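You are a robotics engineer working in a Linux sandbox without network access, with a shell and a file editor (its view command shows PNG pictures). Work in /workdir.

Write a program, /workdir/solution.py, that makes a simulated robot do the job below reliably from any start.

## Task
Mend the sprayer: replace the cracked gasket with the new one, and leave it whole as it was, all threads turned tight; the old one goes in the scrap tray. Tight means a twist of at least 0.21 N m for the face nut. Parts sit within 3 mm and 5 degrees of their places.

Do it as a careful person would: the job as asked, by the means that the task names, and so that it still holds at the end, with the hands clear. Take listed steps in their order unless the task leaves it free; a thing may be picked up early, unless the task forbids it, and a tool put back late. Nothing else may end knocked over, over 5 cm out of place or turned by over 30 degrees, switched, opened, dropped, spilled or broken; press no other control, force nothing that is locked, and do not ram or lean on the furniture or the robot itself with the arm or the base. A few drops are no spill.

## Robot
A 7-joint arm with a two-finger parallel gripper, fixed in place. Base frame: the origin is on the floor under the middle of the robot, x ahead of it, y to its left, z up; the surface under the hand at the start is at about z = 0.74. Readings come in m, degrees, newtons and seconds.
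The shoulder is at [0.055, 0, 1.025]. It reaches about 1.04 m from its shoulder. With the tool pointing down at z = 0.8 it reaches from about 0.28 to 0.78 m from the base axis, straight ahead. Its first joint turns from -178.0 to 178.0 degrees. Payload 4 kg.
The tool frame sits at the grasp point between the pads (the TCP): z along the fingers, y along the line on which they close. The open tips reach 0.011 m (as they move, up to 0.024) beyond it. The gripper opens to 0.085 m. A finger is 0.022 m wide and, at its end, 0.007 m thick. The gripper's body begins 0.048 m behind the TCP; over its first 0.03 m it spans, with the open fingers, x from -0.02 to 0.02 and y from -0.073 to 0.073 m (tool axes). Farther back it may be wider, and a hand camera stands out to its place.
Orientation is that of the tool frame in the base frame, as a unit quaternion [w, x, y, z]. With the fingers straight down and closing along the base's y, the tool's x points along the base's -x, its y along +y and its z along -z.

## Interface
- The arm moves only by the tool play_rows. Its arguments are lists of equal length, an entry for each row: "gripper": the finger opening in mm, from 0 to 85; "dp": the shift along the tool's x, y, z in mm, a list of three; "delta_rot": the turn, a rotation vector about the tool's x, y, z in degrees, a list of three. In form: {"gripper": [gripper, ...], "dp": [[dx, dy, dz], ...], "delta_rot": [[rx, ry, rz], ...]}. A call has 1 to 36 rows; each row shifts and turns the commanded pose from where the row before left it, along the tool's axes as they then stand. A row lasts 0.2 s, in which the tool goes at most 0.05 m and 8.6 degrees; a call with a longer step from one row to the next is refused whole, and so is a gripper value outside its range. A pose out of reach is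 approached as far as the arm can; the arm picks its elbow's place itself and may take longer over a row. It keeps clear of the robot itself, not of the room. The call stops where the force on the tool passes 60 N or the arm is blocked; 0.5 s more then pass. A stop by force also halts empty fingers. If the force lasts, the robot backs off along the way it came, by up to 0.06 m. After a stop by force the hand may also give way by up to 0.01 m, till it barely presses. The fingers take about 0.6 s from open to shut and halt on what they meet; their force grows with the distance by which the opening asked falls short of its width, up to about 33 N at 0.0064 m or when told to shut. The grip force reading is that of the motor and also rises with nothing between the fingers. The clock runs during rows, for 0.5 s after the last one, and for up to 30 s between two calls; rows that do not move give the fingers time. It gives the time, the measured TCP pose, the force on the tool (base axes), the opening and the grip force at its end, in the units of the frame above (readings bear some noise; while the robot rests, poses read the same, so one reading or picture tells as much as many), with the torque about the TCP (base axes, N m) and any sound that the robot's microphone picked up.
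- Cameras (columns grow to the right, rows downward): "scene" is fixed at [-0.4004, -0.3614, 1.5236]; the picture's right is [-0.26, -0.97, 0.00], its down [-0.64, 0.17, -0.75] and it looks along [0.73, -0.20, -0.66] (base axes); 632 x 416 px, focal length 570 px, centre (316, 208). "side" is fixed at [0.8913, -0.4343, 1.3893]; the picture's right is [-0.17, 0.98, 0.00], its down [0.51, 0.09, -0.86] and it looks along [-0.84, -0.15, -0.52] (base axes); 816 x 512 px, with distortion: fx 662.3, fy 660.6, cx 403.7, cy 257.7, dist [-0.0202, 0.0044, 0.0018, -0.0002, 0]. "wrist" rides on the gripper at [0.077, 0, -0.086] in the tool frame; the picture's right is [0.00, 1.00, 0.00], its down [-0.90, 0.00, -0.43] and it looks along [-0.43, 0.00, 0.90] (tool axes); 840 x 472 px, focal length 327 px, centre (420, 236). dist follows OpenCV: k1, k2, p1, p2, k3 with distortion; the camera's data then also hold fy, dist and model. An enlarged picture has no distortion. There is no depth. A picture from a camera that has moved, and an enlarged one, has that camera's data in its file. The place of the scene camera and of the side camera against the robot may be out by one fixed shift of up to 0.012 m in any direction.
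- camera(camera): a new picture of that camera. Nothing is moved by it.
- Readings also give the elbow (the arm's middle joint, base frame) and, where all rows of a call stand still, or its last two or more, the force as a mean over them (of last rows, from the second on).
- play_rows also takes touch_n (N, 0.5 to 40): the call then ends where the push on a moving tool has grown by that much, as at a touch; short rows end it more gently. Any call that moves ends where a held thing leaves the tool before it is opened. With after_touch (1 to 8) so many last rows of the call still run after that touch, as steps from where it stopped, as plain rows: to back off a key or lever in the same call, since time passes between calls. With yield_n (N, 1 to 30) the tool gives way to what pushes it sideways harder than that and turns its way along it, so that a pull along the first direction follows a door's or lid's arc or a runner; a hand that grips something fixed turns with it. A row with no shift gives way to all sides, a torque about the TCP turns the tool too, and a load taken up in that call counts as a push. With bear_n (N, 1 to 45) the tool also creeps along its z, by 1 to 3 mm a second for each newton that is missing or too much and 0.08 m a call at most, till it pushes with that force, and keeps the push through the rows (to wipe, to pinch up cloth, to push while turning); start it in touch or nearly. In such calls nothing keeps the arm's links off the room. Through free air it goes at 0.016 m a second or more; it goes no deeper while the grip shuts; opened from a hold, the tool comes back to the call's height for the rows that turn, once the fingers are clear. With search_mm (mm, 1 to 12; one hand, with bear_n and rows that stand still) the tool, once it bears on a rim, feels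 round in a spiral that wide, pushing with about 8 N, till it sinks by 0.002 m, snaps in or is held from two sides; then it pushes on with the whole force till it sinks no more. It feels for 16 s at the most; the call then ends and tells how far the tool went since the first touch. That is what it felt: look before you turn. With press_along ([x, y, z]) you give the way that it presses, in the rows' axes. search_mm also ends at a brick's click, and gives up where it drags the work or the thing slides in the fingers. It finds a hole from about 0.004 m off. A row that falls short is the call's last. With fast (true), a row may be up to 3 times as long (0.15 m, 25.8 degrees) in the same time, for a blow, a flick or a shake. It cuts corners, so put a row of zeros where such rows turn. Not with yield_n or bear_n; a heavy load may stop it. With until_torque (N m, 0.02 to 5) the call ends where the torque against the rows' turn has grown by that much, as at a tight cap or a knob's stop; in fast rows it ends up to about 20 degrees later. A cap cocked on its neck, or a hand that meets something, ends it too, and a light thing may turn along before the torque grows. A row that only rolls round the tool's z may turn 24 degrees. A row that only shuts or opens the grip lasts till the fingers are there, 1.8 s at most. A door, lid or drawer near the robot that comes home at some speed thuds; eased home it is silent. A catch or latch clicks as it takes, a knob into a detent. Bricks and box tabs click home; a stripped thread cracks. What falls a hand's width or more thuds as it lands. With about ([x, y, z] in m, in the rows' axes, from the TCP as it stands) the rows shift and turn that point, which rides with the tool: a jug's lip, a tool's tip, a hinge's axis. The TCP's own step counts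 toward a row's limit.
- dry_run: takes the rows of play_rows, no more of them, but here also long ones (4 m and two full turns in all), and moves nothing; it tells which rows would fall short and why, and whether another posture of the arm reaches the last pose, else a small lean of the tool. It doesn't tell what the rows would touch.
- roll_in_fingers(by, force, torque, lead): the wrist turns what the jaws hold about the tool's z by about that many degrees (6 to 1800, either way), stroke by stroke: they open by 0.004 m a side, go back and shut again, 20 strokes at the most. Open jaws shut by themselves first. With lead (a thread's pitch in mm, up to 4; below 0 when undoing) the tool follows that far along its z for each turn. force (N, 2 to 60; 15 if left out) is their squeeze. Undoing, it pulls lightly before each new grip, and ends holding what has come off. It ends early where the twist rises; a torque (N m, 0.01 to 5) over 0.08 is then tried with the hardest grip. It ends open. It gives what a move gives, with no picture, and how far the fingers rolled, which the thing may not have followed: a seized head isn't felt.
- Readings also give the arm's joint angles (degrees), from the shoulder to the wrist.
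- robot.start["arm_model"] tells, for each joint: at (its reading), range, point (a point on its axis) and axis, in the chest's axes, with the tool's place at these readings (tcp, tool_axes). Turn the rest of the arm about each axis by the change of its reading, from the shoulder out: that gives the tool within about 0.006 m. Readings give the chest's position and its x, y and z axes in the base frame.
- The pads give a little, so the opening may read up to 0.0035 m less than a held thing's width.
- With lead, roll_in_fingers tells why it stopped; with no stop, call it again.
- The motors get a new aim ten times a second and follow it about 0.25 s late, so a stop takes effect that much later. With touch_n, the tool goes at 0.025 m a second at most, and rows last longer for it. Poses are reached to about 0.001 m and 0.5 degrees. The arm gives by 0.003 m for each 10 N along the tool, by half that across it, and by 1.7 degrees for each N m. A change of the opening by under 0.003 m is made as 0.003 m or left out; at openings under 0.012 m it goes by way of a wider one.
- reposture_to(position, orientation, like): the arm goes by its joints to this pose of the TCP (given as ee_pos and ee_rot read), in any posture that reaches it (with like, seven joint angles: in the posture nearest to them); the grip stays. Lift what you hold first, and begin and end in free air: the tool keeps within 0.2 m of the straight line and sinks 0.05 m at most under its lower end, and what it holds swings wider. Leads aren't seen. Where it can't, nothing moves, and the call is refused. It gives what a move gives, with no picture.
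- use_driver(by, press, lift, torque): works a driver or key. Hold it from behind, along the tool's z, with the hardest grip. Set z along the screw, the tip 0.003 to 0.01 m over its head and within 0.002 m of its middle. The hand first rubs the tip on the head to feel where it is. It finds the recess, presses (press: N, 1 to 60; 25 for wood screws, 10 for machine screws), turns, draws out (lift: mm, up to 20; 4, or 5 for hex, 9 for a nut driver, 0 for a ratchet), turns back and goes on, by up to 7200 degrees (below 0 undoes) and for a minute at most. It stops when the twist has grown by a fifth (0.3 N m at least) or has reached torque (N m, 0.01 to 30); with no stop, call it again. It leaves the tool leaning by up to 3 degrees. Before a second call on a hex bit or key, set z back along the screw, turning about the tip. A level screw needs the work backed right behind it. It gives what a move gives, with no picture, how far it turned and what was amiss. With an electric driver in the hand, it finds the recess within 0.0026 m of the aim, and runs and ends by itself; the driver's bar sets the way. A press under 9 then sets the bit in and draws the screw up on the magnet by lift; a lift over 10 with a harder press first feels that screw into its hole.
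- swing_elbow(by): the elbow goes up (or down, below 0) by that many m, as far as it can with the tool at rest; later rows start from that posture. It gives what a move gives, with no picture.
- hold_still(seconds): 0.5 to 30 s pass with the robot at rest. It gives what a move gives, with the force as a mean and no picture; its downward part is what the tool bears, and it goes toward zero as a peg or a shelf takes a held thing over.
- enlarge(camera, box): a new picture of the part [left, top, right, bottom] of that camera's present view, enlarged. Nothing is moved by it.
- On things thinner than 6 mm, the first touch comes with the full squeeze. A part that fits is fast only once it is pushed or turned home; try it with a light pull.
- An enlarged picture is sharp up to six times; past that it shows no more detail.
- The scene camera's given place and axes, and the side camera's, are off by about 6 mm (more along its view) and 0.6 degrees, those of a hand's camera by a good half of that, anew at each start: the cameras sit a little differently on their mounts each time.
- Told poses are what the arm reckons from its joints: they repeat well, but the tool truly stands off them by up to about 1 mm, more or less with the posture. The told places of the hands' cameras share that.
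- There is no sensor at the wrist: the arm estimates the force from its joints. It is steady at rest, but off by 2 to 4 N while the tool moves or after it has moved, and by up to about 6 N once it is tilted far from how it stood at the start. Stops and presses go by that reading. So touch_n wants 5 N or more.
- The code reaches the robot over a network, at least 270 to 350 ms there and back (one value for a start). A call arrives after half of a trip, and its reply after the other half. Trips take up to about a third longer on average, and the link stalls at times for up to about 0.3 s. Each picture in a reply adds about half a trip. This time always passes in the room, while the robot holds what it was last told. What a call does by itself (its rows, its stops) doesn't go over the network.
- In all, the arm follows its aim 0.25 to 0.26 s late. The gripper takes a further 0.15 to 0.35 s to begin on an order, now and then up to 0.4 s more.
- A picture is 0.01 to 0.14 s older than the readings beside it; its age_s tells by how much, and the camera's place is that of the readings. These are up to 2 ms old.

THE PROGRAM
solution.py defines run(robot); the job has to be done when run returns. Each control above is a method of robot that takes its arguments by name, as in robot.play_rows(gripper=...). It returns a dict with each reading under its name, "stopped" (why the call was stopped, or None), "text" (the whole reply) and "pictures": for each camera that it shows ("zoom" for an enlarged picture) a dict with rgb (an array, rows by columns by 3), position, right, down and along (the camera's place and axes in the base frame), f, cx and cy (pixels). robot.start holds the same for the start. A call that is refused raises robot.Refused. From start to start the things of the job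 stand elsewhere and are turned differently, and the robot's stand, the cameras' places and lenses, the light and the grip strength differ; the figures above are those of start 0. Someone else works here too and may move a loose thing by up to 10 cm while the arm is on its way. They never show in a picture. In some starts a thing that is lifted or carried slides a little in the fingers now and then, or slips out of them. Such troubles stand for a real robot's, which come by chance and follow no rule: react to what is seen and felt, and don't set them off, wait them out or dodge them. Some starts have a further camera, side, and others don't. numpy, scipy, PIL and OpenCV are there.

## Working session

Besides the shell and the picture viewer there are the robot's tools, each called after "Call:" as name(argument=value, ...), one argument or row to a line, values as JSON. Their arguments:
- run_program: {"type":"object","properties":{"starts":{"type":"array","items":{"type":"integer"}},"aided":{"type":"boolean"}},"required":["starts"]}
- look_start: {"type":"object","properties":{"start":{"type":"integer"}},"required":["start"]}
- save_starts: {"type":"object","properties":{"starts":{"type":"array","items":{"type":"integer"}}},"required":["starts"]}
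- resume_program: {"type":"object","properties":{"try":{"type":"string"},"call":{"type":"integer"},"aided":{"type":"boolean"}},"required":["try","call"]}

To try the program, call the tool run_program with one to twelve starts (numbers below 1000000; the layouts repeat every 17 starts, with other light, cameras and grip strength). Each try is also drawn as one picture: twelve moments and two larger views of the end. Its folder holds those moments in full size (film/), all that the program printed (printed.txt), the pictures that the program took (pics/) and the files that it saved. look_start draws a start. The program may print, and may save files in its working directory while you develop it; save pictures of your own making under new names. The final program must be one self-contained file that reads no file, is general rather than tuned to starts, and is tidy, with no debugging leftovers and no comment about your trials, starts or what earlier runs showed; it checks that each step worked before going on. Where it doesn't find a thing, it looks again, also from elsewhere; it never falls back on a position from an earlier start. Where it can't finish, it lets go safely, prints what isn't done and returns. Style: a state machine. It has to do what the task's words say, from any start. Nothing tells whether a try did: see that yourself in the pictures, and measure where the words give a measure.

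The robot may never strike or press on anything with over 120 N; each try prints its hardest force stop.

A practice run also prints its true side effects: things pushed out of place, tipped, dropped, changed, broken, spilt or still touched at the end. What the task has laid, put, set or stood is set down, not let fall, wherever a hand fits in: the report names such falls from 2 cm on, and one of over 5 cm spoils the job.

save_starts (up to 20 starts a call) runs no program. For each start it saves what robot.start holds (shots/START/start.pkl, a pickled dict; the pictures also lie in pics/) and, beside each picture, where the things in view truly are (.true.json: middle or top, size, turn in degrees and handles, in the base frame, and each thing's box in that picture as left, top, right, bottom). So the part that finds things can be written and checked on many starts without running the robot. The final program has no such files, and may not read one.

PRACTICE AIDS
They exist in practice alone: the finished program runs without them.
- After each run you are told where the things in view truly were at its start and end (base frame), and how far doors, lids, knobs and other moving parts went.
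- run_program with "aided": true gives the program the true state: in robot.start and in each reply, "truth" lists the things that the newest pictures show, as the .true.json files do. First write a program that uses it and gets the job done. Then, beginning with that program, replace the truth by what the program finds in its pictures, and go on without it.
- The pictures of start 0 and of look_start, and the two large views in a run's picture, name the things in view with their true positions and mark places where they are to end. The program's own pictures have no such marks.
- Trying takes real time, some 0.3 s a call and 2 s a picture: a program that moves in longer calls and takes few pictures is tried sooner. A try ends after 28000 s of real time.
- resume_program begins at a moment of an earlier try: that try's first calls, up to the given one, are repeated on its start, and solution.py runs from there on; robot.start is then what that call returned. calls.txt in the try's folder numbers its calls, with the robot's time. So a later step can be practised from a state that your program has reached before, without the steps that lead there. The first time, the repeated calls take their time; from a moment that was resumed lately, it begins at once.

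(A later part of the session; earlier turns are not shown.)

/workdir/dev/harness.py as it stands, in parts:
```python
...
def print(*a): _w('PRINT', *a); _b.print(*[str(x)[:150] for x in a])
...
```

Call:
run_program(
  starts=[812,813,814,815,816,817,818,819,820,821,822,823],
  aided=false,
)

```text
start 812: the program ran to its end; ended at 860 s after 282 calls; force stops 0; side effects: none; picture: runs/056_start812/film.png
truly, at the start (base frame, m): new gasket middle [0.76, -0.1, 0.76], turned -100.0 degrees; flow disc middle [0.715, 0.2, 0.852], turned -90.0 degrees; spray face middle [0.715, 0.2, 0.864], turned -90.0 degrees; face nut middle [0.715, 0.2, 0.878], turned -90.0 degrees; cracked gasket middle [0.715, 0.2, 0.844], turned -90.0 degrees; scrap top [0.759, 0.052, 0.744], turned -95.0 degrees
truly, at the end (base frame, m): new gasket middle [0.715, 0.2, 0.844], turned -75.0 degrees; flow disc middle [0.716, 0.2, 0.852], turned -100.0 degrees; spray face middle [0.715, 0.2, 0.864], turned -90.0 degrees; face nut middle [0.715, 0.2, 0.878], turned -89.0 degrees; cracked gasket middle [0.759, 0.051, 0.748], turned -102.0 degrees; scrap top [0.759, 0.052, 0.744], turned -95.0 degrees; scrap tray middle [0.759, 0.052, 0.752], turned -95.0 degrees; gasket peg middle [0.76, -0.1, 0.753], turned -100.0 degrees; leaflet middle [0.959, 0.227, 0.873], turned -94.0 degrees
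PICK: the fingers did not close on the flow disc
TIGHTEN: the nut bears 0.56 N m
Done: the sprayer is mended.

start 813: the program ran to its end; ended at 807 s after 272 calls; force stops 0; side effects: none; picture: runs/056_start813/film.png
truly, at the start (base frame, m): new gasket middle [0.022, -0.484, 0.76], turned 165.0 degrees; flow disc middle [0.2, -0.615, 0.852], turned -180.0 degrees; spray face middle [0.2, -0.615, 0.864], turned -180.0 degrees; face nut middle [0.2, -0.615, 0.878], turned -180.0 degrees; cracked gasket middle [0.2, -0.615, 0.844], turned -180.0 degrees; scrap top [0.049, -0.699, 0.744], turned -154.0 degrees
truly, at the end (base frame, m): new gasket middle [0.2, -0.616, 0.844], turned -178.0 degrees; flow disc middle [0.201, -0.615, 0.852], turned 177.0 degrees; spray face middle [0.2, -0.616, 0.864], turned 179.0 degrees; face nut middle [0.2, -0.615, 0.878], turned -10.0 degrees; cracked gasket middle [0.049, -0.701, 0.748], turned 166.0 degrees; scrap top [0.049, -0.699, 0.744], turned -154.0 degrees; scrap tray middle [0.049, -0.699, 0.752], turned -154.0 degrees; leaflet middle [0.092, -0.928, 0.873], turned 180.0 degrees; gasket peg middle [0.023, -0.484, 0.753], turned 165.0 degrees
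TIGHTEN: the nut bears 0.61 N m
Done: the sprayer is mended.

start 814: the program ran to its end; ended at 860 s after 287 calls; force stops 0; side effects: none; picture: runs/056_start814/film.png
truly, at the start (base frame, m): new gasket middle [0.036, -0.489, 0.76], turned 175.0 degrees; flow disc middle [0.2, -0.615, 0.852], turned -180.0 degrees; spray face middle [0.2, -0.615, 0.864], turned -180.0 degrees; face nut middle [0.2, -0.615, 0.878], turned -180.0 degrees; cracked gasket middle [0.2, -0.615, 0.844], turned -180.0 degrees; scrap top [0.043, -0.611, 0.744], turned -179.0 degrees; gasket peg middle [0.036, -0.489, 0.753], turned 175.0 degrees; scrap tray middle [0.043, -0.611, 0.752], turned -179.0 degrees
truly, at the end (base frame, m): new gasket middle [0.2, -0.615, 0.844], turned -170.0 degrees; spray face middle [0.201, -0.616, 0.864], turned 179.0 degrees; face nut middle [0.2, -0.615, 0.878], turned 177.0 degrees; cracked gasket middle [0.043, -0.612, 0.748], turned 165.0 degrees; scrap top [0.043, -0.611, 0.744], turned -179.0 degrees; scrap tray middle [0.043, -0.611, 0.752], turned -179.0 degrees; gasket peg middle [0.036, -0.489, 0.753], turned 175.0 degrees; leaflet middle [0.093, -0.886, 0.873], turned -176.0 degrees
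PICK: the spray face is no longer there
TIGHTEN: the nut bears 0.57 N m
Done: the sprayer is mended.

start 815: the program ran to its end; ended at 1314 s after 470 calls; force stops 0; side effects: none; picture: runs/056_start815/film.png
truly, at the start (base frame, m): new gasket middle [0.19, -0.532, 0.76], turned -157.0 degrees; flow disc middle [0.3, -0.615, 0.852], turned -180.0 degrees; spray face middle [0.3, -0.615, 0.864], turned -180.0 degrees; face nut middle [0.3, -0.615, 0.878], turned -180.0 degrees; cracked gasket middle [0.3, -0.615, 0.844], turned -180.0 degrees; scrap top [0.047, -0.713, 0.744], turned -160.0 degrees
truly, at the end (base frame, m): new gasket middle [0.301, -0.615, 0.844], turned -150.0 degrees; flow disc middle [0.3, -0.615, 0.852], turned 179.0 degrees; spray face middle [0.3, -0.615, 0.864], turned 178.0 degrees; face nut middle [0.3, -0.615, 0.878], turned 37.0 degrees; cracked gasket middle [0.049, -0.713, 0.748], turned 163.0 degrees; scrap top [0.047, -0.713, 0.744], turned -160.0 degrees; scrap tray middle [0.047, -0.713, 0.752], turned -160.0 degrees; gasket peg middle [0.19, -0.532, 0.753], turned -156.0 degrees; leaflet middle [0.397, -0.866, 0.873], turned 171.0 degrees
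PARK: the face nut slipped out of the fingers
FIT: the face nut slipped out of the fingers
TIGHTEN: the nut bears 0.70 N m
Done: the sprayer is mended.

start 816: the program ran to its end; ended at 828 s after 273 calls; force stops 0; side effects: none; picture: runs/056_start816/film.png
truly, at the start (base frame, m): new gasket middle [0.174, -0.493, 0.76], turned -171.0 degrees; spray face middle [0.3, -0.615, 0.864], turned -180.0 degrees; face nut middle [0.3, -0.615, 0.878], turned -180.0 degrees; cracked gasket middle [0.3, -0.615, 0.844], turned -180.0 degrees; scrap top [0.08, -0.679, 0.744], turned 171.0 degrees; gasket peg middle [0.174, -0.493, 0.753], turned -171.0 degrees
truly, at the end (base frame, m): new gasket middle [0.3, -0.615, 0.844], turned -163.0 degrees; flow disc middle [0.3, -0.615, 0.852], turned 179.0 degrees; spray face middle [0.3, -0.615, 0.864], turned 179.0 degrees; face nut middle [0.3, -0.615, 0.878], turned -3.0 degrees; cracked gasket middle [0.078, -0.681, 0.748], turned 161.0 degrees; scrap top [0.08, -0.68, 0.744], turned 171.0 degrees; scrap tray middle [0.08, -0.68, 0.752], turned 171.0 degrees; leaflet middle [0.249, -0.9, 0.873], turned 179.0 degrees; gasket peg middle [0.174, -0.493, 0.753], turned -171.0 degrees
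TIGHTEN: the nut bears 0.70 N m
Done: the sprayer is mended.

start 817: the program ran to its end; ended at 852 s after 282 calls; force stops 0; side effects: none; picture: runs/056_start817/film.png
truly, at the start (base frame, m): new gasket middle [0.096, -0.495, 0.76], turned 157.0 degrees; flow disc middle [0.3, -0.615, 0.852], turned -180.0 degrees; spray face middle [0.3, -0.615, 0.864], turned -180.0 degrees; face nut middle [0.3, -0.615, 0.878], turned -180.0 degrees; cracked gasket middle [0.3, -0.615, 0.844], turned -180.0 degrees; scrap top [0.058, -0.707, 0.744], turned -163.0 degrees
truly, at the end (base frame, m): new gasket middle [0.3, -0.616, 0.844], turned 177.0 degrees; flow disc middle [0.3, -0.616, 0.852], turned 178.0 degrees; spray face middle [0.299, -0.615, 0.864], turned 178.0 degrees; face nut middle [0.3, -0.615, 0.878], turned 0.0 degrees; cracked gasket middle [0.057, -0.709, 0.748], turned 162.0 degrees; scrap top [0.057, -0.707, 0.744], turned -163.0 degrees; scrap tray middle [0.057, -0.707, 0.752], turned -163.0 degrees; gasket peg middle [0.096, -0.495, 0.753], turned 157.0 degrees; leaflet middle [0.272, -0.935, 0.873], turned 177.0 degrees
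UNSCREW: the face nut slipped out of the fingers
TIGHTEN: the nut bears 0.63 N m
Done: the sprayer is mended.

start 818: the program ran to its end; ended at 1115 s after 397 calls; force stops 0; side effects: none; picture: runs/056_start818/film.png
truly, at the start (base frame, m): new gasket middle [0.043, -0.556, 0.76], turned 168.0 degrees; flow disc middle [0.25, -0.615, 0.852], turned -180.0 degrees; spray face middle [0.25, -0.615, 0.864], turned -180.0 degrees; face nut middle [0.25, -0.615, 0.878], turned -180.0 degrees; cracked gasket middle [0.25, -0.615, 0.844], turned -180.0 degrees; scrap top [0.015, -0.722, 0.744], turned 175.0 degrees
truly, at the end (base frame, m): new gasket middle [0.25, -0.616, 0.844], turned -178.0 degrees; flow disc middle [0.25, -0.616, 0.852], turned 179.0 degrees; spray face middle [0.25, -0.616, 0.864], turned -179.0 degrees; face nut middle [0.25, -0.615, 0.878], turned -107.0 degrees; cracked gasket middle [0.017, -0.722, 0.748], turned 160.0 degrees; scrap top [0.015, -0.722, 0.744], turned 175.0 degrees; scrap tray middle [0.015, -0.722, 0.752], turned 175.0 degrees; gasket peg middle [0.043, -0.556, 0.753], turned 168.0 degrees; leaflet middle [0.337, -0.864, 0.873], turned 172.0 degrees
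UNSCREW: the face nut slipped out of the fingers
FIT: the face nut slipped out of the fingers
PICK: the fingers did not close on the face nut
TIGHTEN: the nut bears 0.48 N m
Done: the sprayer is mended.

start 819: the program ran to its end; ended at 839 s after 267 calls; force stops 0; side effects: none; picture: runs/056_start819/film.png
truly, at the start (base frame, m): new gasket middle [0.267, -0.503, 0.76], turned -176.0 degrees; flow disc middle [0.35, -0.615, 0.852], turned -180.0 degrees; spray face middle [0.35, -0.615, 0.864], turned -180.0 degrees; face nut middle [0.35, -0.615, 0.878], turned -180.0 degrees; cracked gasket middle [0.35, -0.615, 0.844], turned -180.0 degrees; scrap top [0.179, -0.649, 0.744], turned 163.0 degrees
truly, at the end (base frame, m): new gasket middle [0.35, -0.614, 0.844], turned -174.0 degrees; flow disc middle [0.349, -0.615, 0.852], turned 179.0 degrees; spray face middle [0.35, -0.616, 0.864], turned 179.0 degrees; face nut middle [0.35, -0.615, 0.878], turned -170.0 degrees; cracked gasket middle [0.178, -0.649, 0.748], turned 165.0 degrees; scrap top [0.179, -0.649, 0.744], turned 163.0 degrees; scrap tray middle [0.179, -0.649, 0.752], turned 163.0 degrees; leaflet middle [0.273, -0.883, 0.873], turned -175.0 degrees; gasket peg middle [0.267, -0.503, 0.753], turned -176.0 degrees
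TIGHTEN: the nut bears 0.59 N m
Done: the sprayer is mended.

start 820: the program ran to its end; ended at 880 s after 286 calls; force stops 0; side effects: none; picture: runs/056_start820/film.png
truly, at the start (base frame, m): new gasket middle [0.186, -0.565, 0.76], turned 160.0 degrees; flow disc middle [0.35, -0.615, 0.852], turned -180.0 degrees; spray face middle [0.35, -0.615, 0.864], turned -180.0 degrees; face nut middle [0.35, -0.615, 0.878], turned -180.0 degrees; cracked gasket middle [0.35, -0.615, 0.844], turned -180.0 degrees; scrap top [0.081, -0.702, 0.744], turned -178.0 degrees
truly, at the end (base frame, m): new gasket middle [0.35, -0.615, 0.844], turned 170.0 degrees; flow disc middle [0.35, -0.616, 0.852], turned 179.0 degrees; spray face middle [0.351, -0.615, 0.864], turned 158.0 degrees; face nut middle [0.35, -0.615, 0.878], turned -172.0 degrees; cracked gasket middle [0.081, -0.702, 0.748], turned 157.0 degrees; scrap top [0.081, -0.702, 0.744], turned -178.0 degrees; scrap tray middle [0.081, -0.702, 0.752], turned -178.0 degrees; leaflet middle [0.247, -0.901, 0.873], turned 176.0 degrees; gasket peg middle [0.187, -0.564, 0.753], turned 160.0 degrees
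PICK: the fingers did not close on the spray face
TIGHTEN: the nut bears 0.78 N m
Done: the sprayer is mended.

start 821: the program ran to its end; ended at 1074 s after 338 calls; force stops 0; side effects: none; picture: runs/056_start821/film.png
truly, at the start (base frame, m): new gasket middle [0.323, -0.481, 0.76], turned -115.0 degrees; flow disc middle [0.505, -0.506, 0.852], turned -135.0 degrees; spray face middle [0.505, -0.506, 0.864], turned -135.0 degrees; face nut middle [0.505, -0.506, 0.878], turned -135.0 degrees; cracked gasket middle [0.505, -0.506, 0.844], turned -135.0 degrees; scrap top [0.366, -0.69, 0.744], turned -109.0 degrees
truly, at the end (base frame, m): new gasket middle [0.506, -0.506, 0.844], turned -103.0 degrees; flow disc middle [0.506, -0.506, 0.852], turned -65.0 degrees; spray face middle [0.505, -0.505, 0.864], turned -129.0 degrees; face nut middle [0.505, -0.506, 0.878], turned 25.0 degrees; cracked gasket middle [0.367, -0.689, 0.748], turned -152.0 degrees; scrap top [0.366, -0.69, 0.744], turned -109.0 degrees; scrap tray middle [0.366, -0.69, 0.752], turned -109.0 degrees; leaflet middle [0.598, -0.788, 0.873], turned -136.0 degrees; gasket peg middle [0.323, -0.481, 0.753], turned -115.0 degrees
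PARK: the flow disc slipped out of the fingers
PARK: the spray face slipped out of the fingers
TIGHTEN: the nut bears 0.57 N m
Done: the sprayer is mended.

start 822: the program ran to its end; ended at 888 s after 291 calls; force stops 0; side effects: none; picture: runs/056_start822/film.png
truly, at the start (base frame, m): new gasket middle [0.032, -0.564, 0.76], turned -163.0 degrees; flow disc middle [0.3, -0.615, 0.852], turned -180.0 degrees; spray face middle [0.3, -0.615, 0.864], turned -180.0 degrees; face nut middle [0.3, -0.615, 0.878], turned -180.0 degrees; cracked gasket middle [0.3, -0.615, 0.844], turned -180.0 degrees; scrap top [0.07, -0.695, 0.744], turned 180.0 degrees
truly, at the end (base frame, m): new gasket middle [0.3, -0.614, 0.844], turned -144.0 degrees; flow disc middle [0.3, -0.616, 0.852], turned 179.0 degrees; spray face middle [0.301, -0.615, 0.864], turned 179.0 degrees; face nut middle [0.3, -0.615, 0.878], turned -174.0 degrees; cracked gasket middle [0.07, -0.697, 0.748], turned 164.0 degrees; scrap top [0.07, -0.695, 0.744], turned -180.0 degrees; scrap tray middle [0.07, -0.695, 0.752], turned -180.0 degrees; gasket peg middle [0.032, -0.564, 0.753], turned -163.0 degrees; leaflet middle [0.323, -0.873, 0.873], turned 177.0 degrees
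TIGHTEN: the nut bears 0.59 N m
Done: the sprayer is mended.

start 823: the program ran to its end; ended at 831 s after 277 calls; force stops 0; side effects: none; picture: runs/056_start823/film.png
truly, at the start (base frame, m): new gasket middle [0.13, -0.492, 0.76], turned 176.0 degrees; flow disc middle [0.2, -0.615, 0.852], turned -180.0 degrees; spray face middle [0.2, -0.615, 0.864], turned -180.0 degrees; face nut middle [0.2, -0.615, 0.878], turned -180.0 degrees; cracked gasket middle [0.2, -0.615, 0.844], turned -180.0 degrees; scrap top [-0.019, -0.642, 0.744], turned -173.0 degrees; gasket peg middle [0.13, -0.492, 0.753], turned 176.0 degrees
truly, at the end (base frame, m): new gasket middle [0.2, -0.616, 0.844], turned 179.0 degrees; flow disc middle [0.2, -0.615, 0.852], turned 178.0 degrees; spray face middle [0.2, -0.616, 0.864], turned 177.0 degrees; face nut middle [0.2, -0.615, 0.878], turned -11.0 degrees; cracked gasket middle [-0.02, -0.643, 0.748], turned 160.0 degrees; scrap top [-0.019, -0.642, 0.744], turned -173.0 degrees; scrap tray middle [-0.019, -0.642, 0.752], turned -173.0 degrees; gasket peg middle [0.129, -0.492, 0.753], turned 175.0 degrees; leaflet middle [0.111, -0.903, 0.873], turned -178.0 degrees
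TIGHTEN: the nut bears 0.60 N m
Done: the sprayer is mended.
```

```bash
cd /workdir/dev; cat endm.py; python endm.py 055; cp /tmp/a.png /tmp/e055.png; python endm.py 056; cp /tmp/a.png /tmp/e056.png
```

```text
import sys,glob,os,cv2,numpy as np
tiles=[]
runs=sorted(glob.glob('../runs/%s_*'%sys.argv[1]))
def tile(p,t):
    im=cv2.resize(cv2.imread(p),(250,250),interpolation=cv2.INTER_AREA); cv2.putText(im,t,(4,18),0,0.55,(0,0,0),3); cv2.putText(im,t,(4,18),0,0.55,(255,255,255),1); return im
z=sorted(glob.glob(runs[0]+'/pics/*_zoom.png')); tiles.append(tile(z[6],'before'))
for r in runs:
    z=sorted(glob.glob(r+'/pics/*_zoom.png')); tiles.append(tile(z[-2],r.split('start')[1]))
while len(tiles)%5: tiles.append(np.zeros_like(tiles[0]))
cv2.imwrite('/tmp/a.png',np.vstack([np.hstack(tiles[i:i+5]) for i in range(0,len(tiles),5)]))
```

```bash
cd /workdir; md5sum solution.py; ls -d runs/055_* runs/056_* | wc -l; ls -la /tmp/e055.png /tmp/e056.png
```

```text
9836d93b8584217674e879aaad6fd85d  solution.py
24
-rw-r--r-- 1 agent agent 1204157 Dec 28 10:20 /tmp/e055.png
-rw-r--r-- 1 agent agent 1156179 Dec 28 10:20 /tmp/e056.png
```

View /tmp/e055.png

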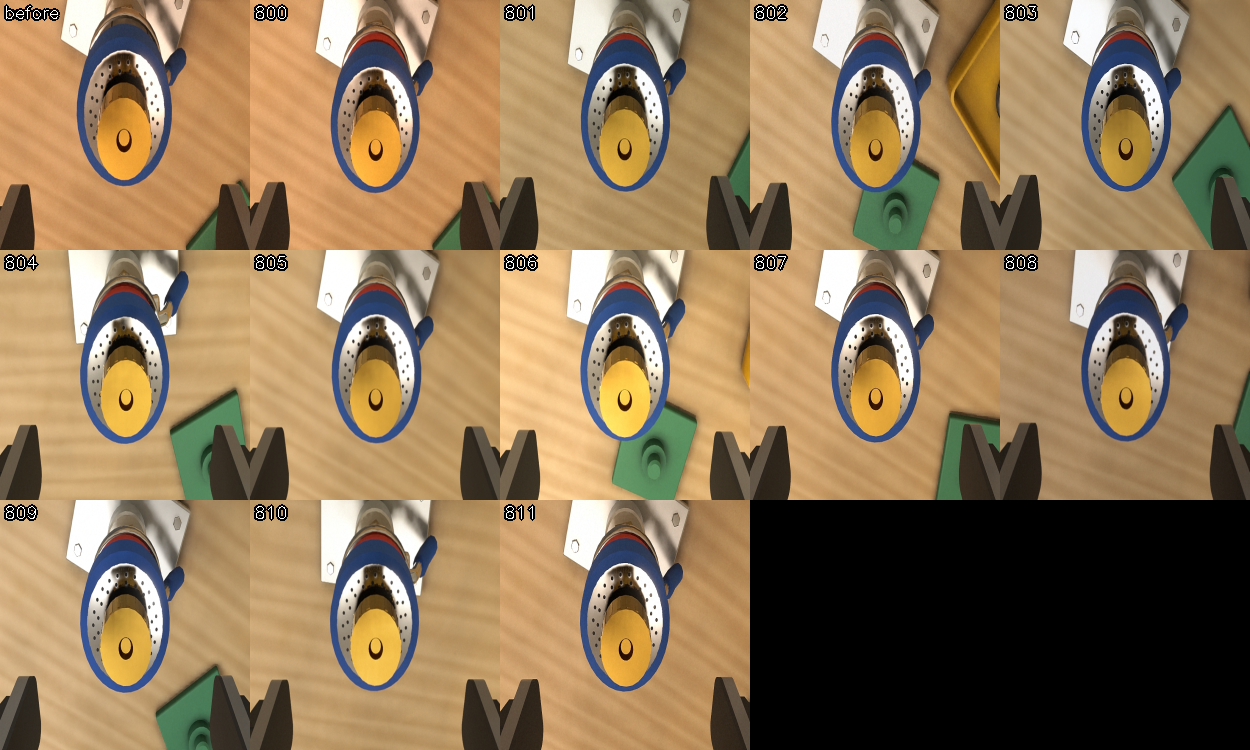

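View /tmp/e056.png

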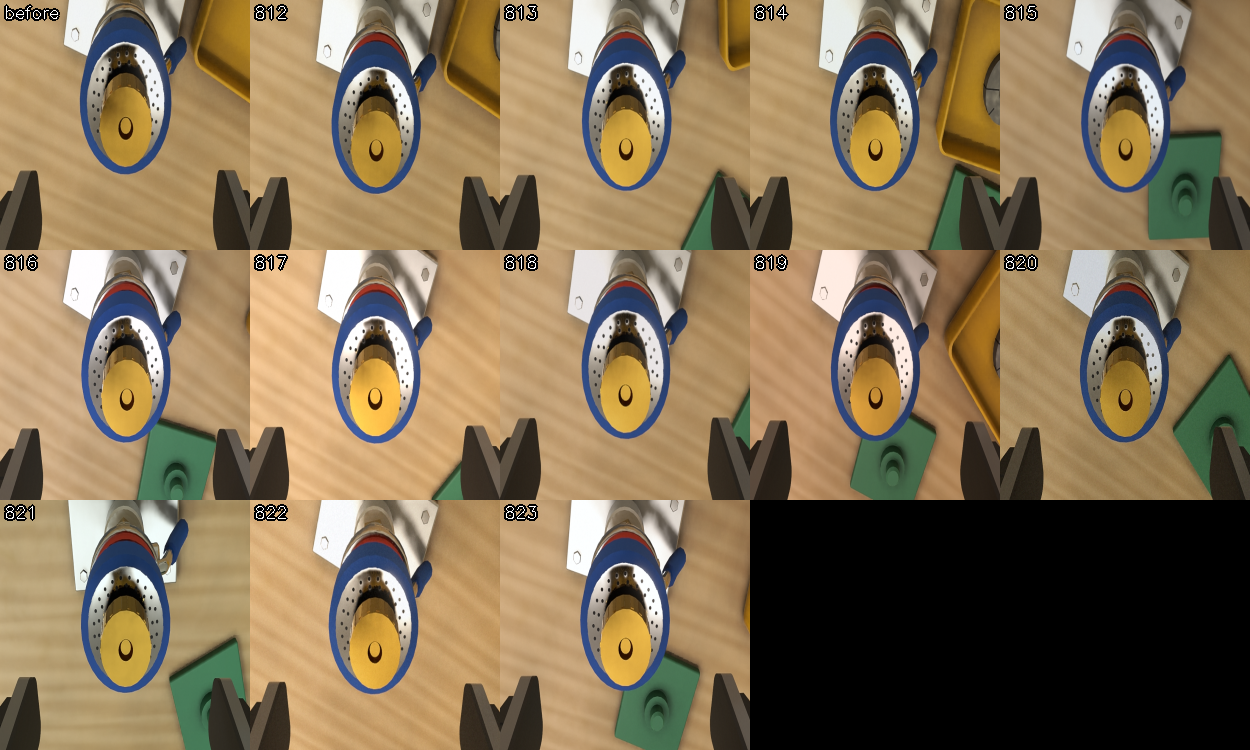

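```bash
cd /workdir/dev; python - <<'E'
import glob,cv2,numpy as np,os
def tile(p,t,s):
    im=cv2.resize(cv2.imread(p),(s,s),interpolation=cv2.INTER_AREA); cv2.putText(im,t,(3,14),0,0.45,(0,0,0),3); cv2.putText(im,t,(3,14),0,0.45,(255,255,255),1); return im
def sheet(tiles,n,out):
    while len(tiles)%n: tiles.append(np.zeros_like(tiles[0]))
    cv2.imwrite(out,np.vstack([np.hstack(tiles[i:i+n]) for i in range(0,len(tiles),n)]))
runs=sorted(glob.glob('../runs/055_*')+glob.glob('../runs/056_*'))
sheet([tile(sorted(glob.glob(r+'/pics/*_zoom.png'))[-1],r.split('start')[1],170) for r in runs],8,'/tmp/trays.png')
for s in (814,821):
    z=sorted(glob.glob('../runs/056_start%d/pics/*_zoom.png'%s))
    print(s,len(z))
    sheet([tile(p,os.path.basename(p)[:3],130) for p in z],11,'/tmp/z%d.png'%s)
E
```

```text
814 75
821 96
```

View /tmp/trays.png

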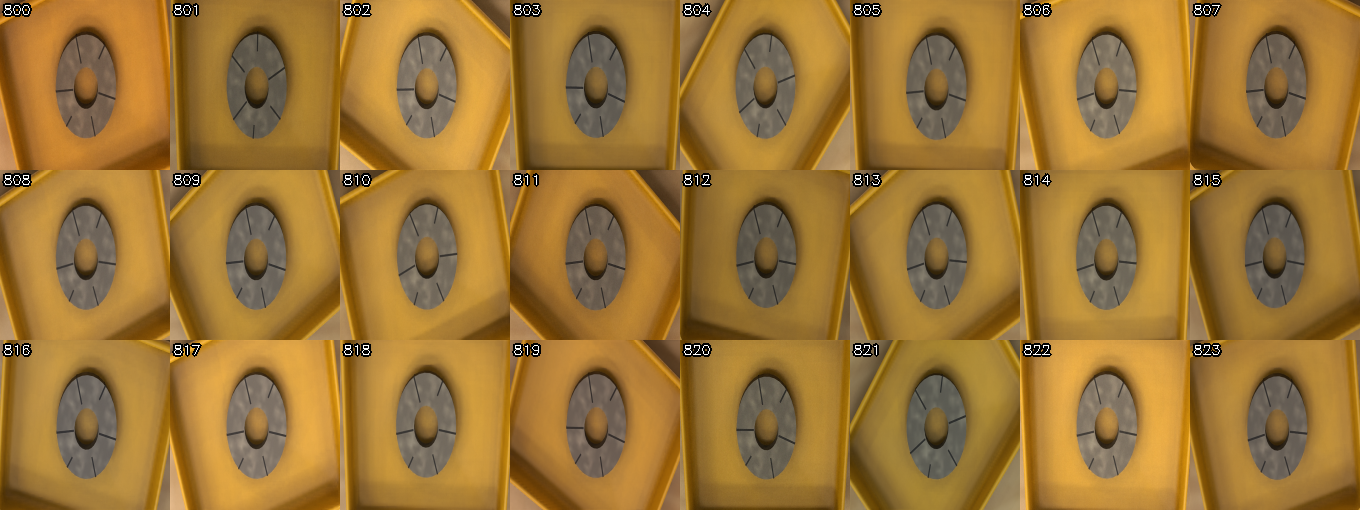

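View /tmp/z814.png

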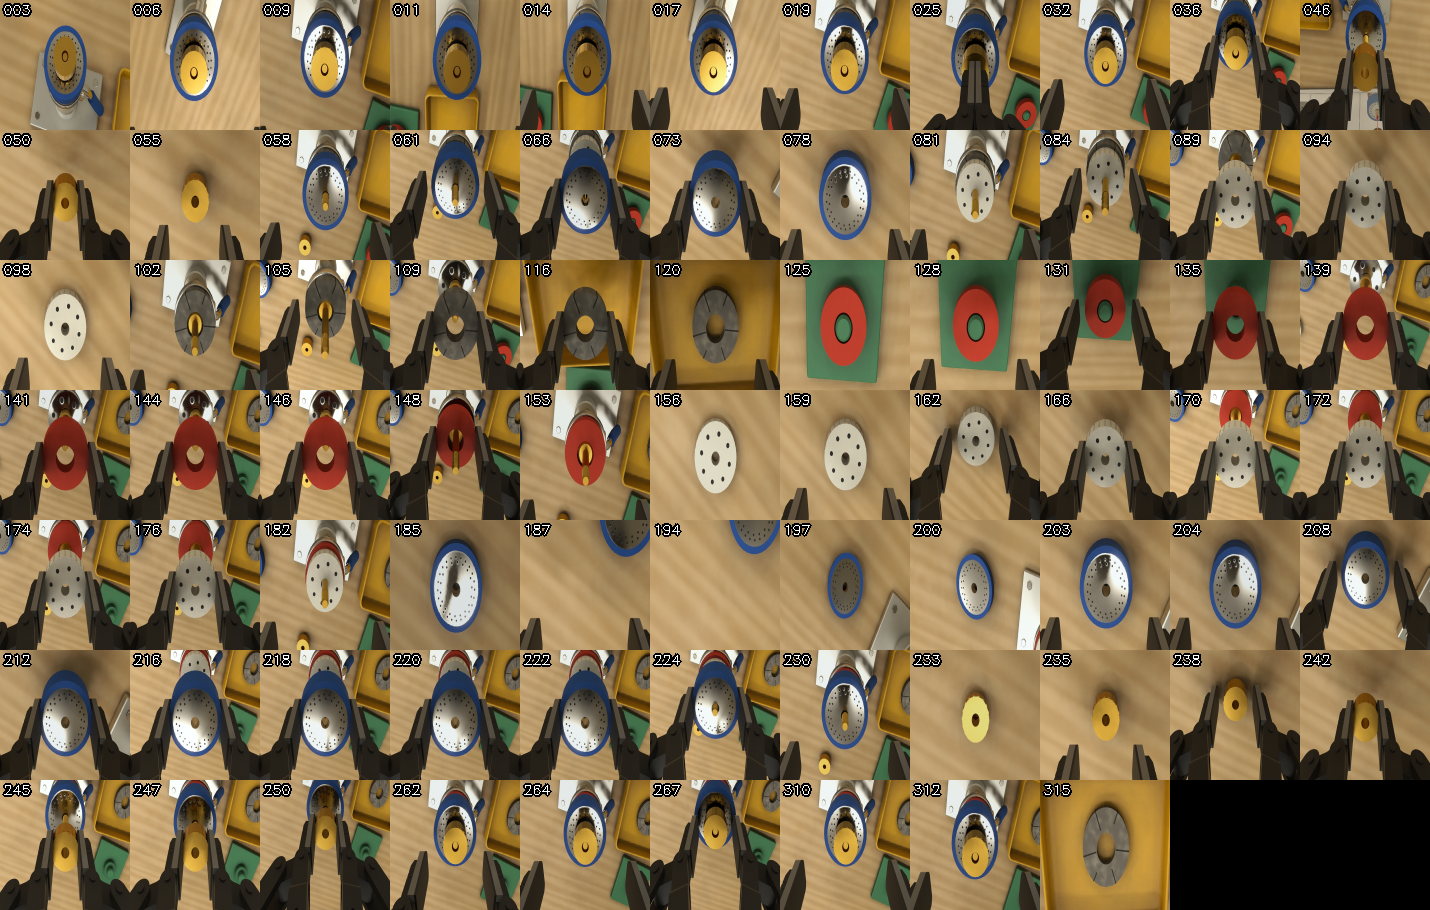

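View /tmp/z821.png

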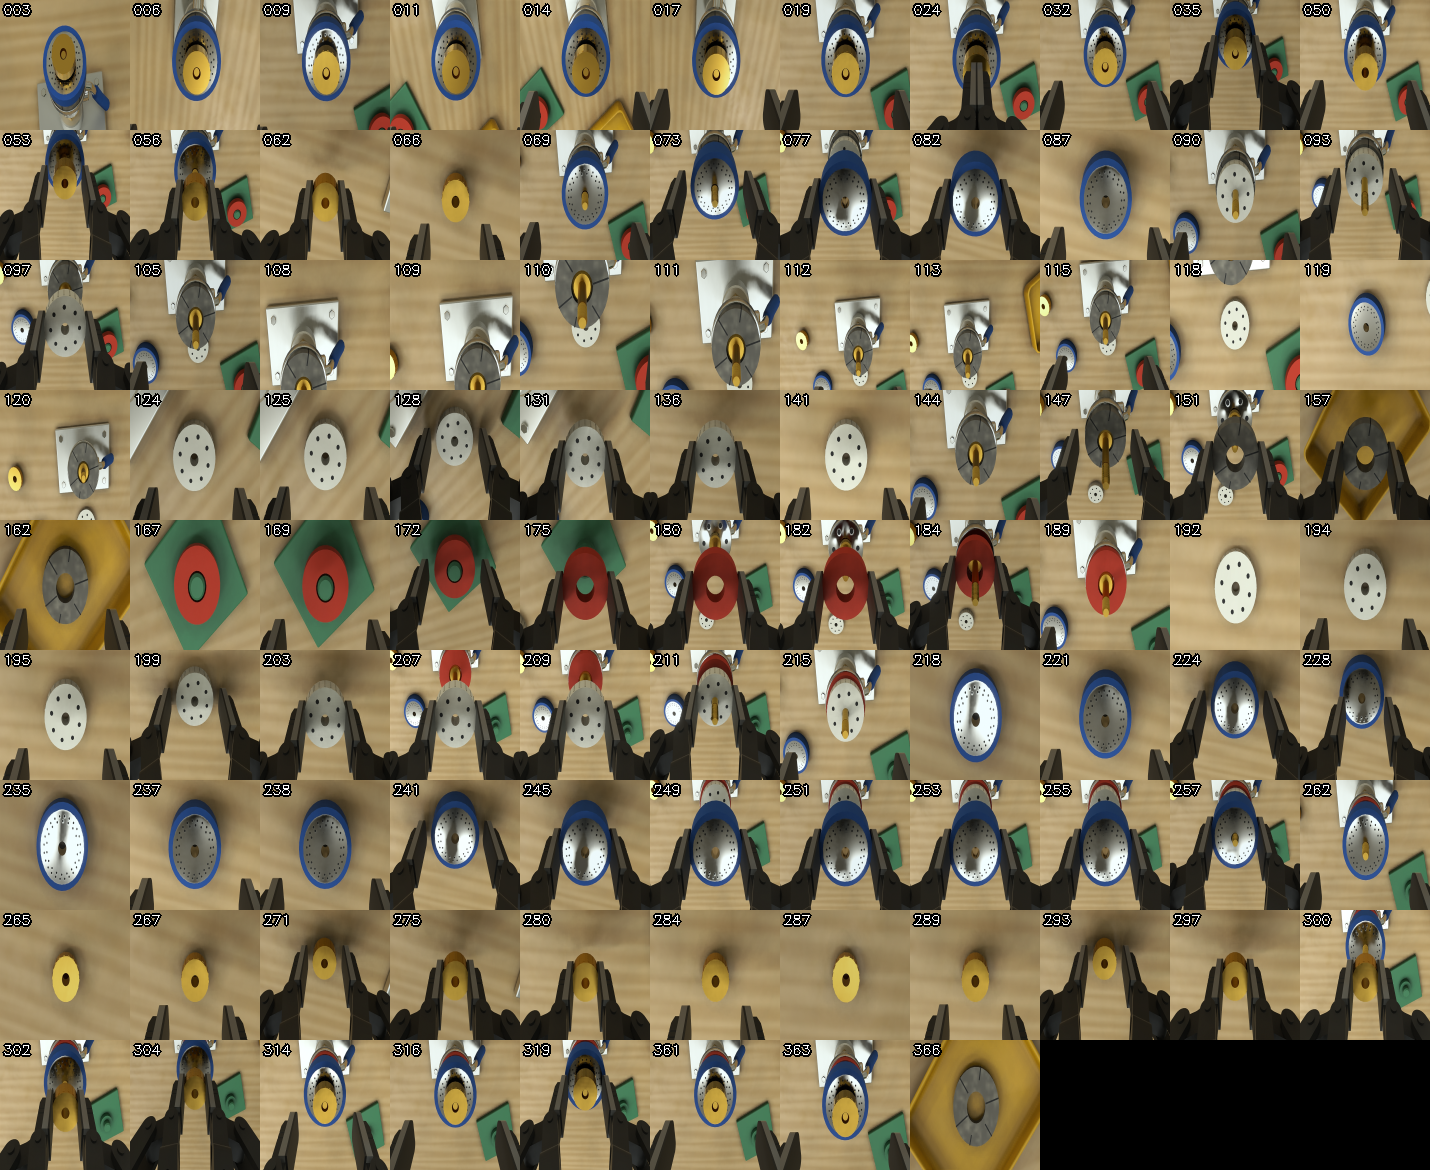

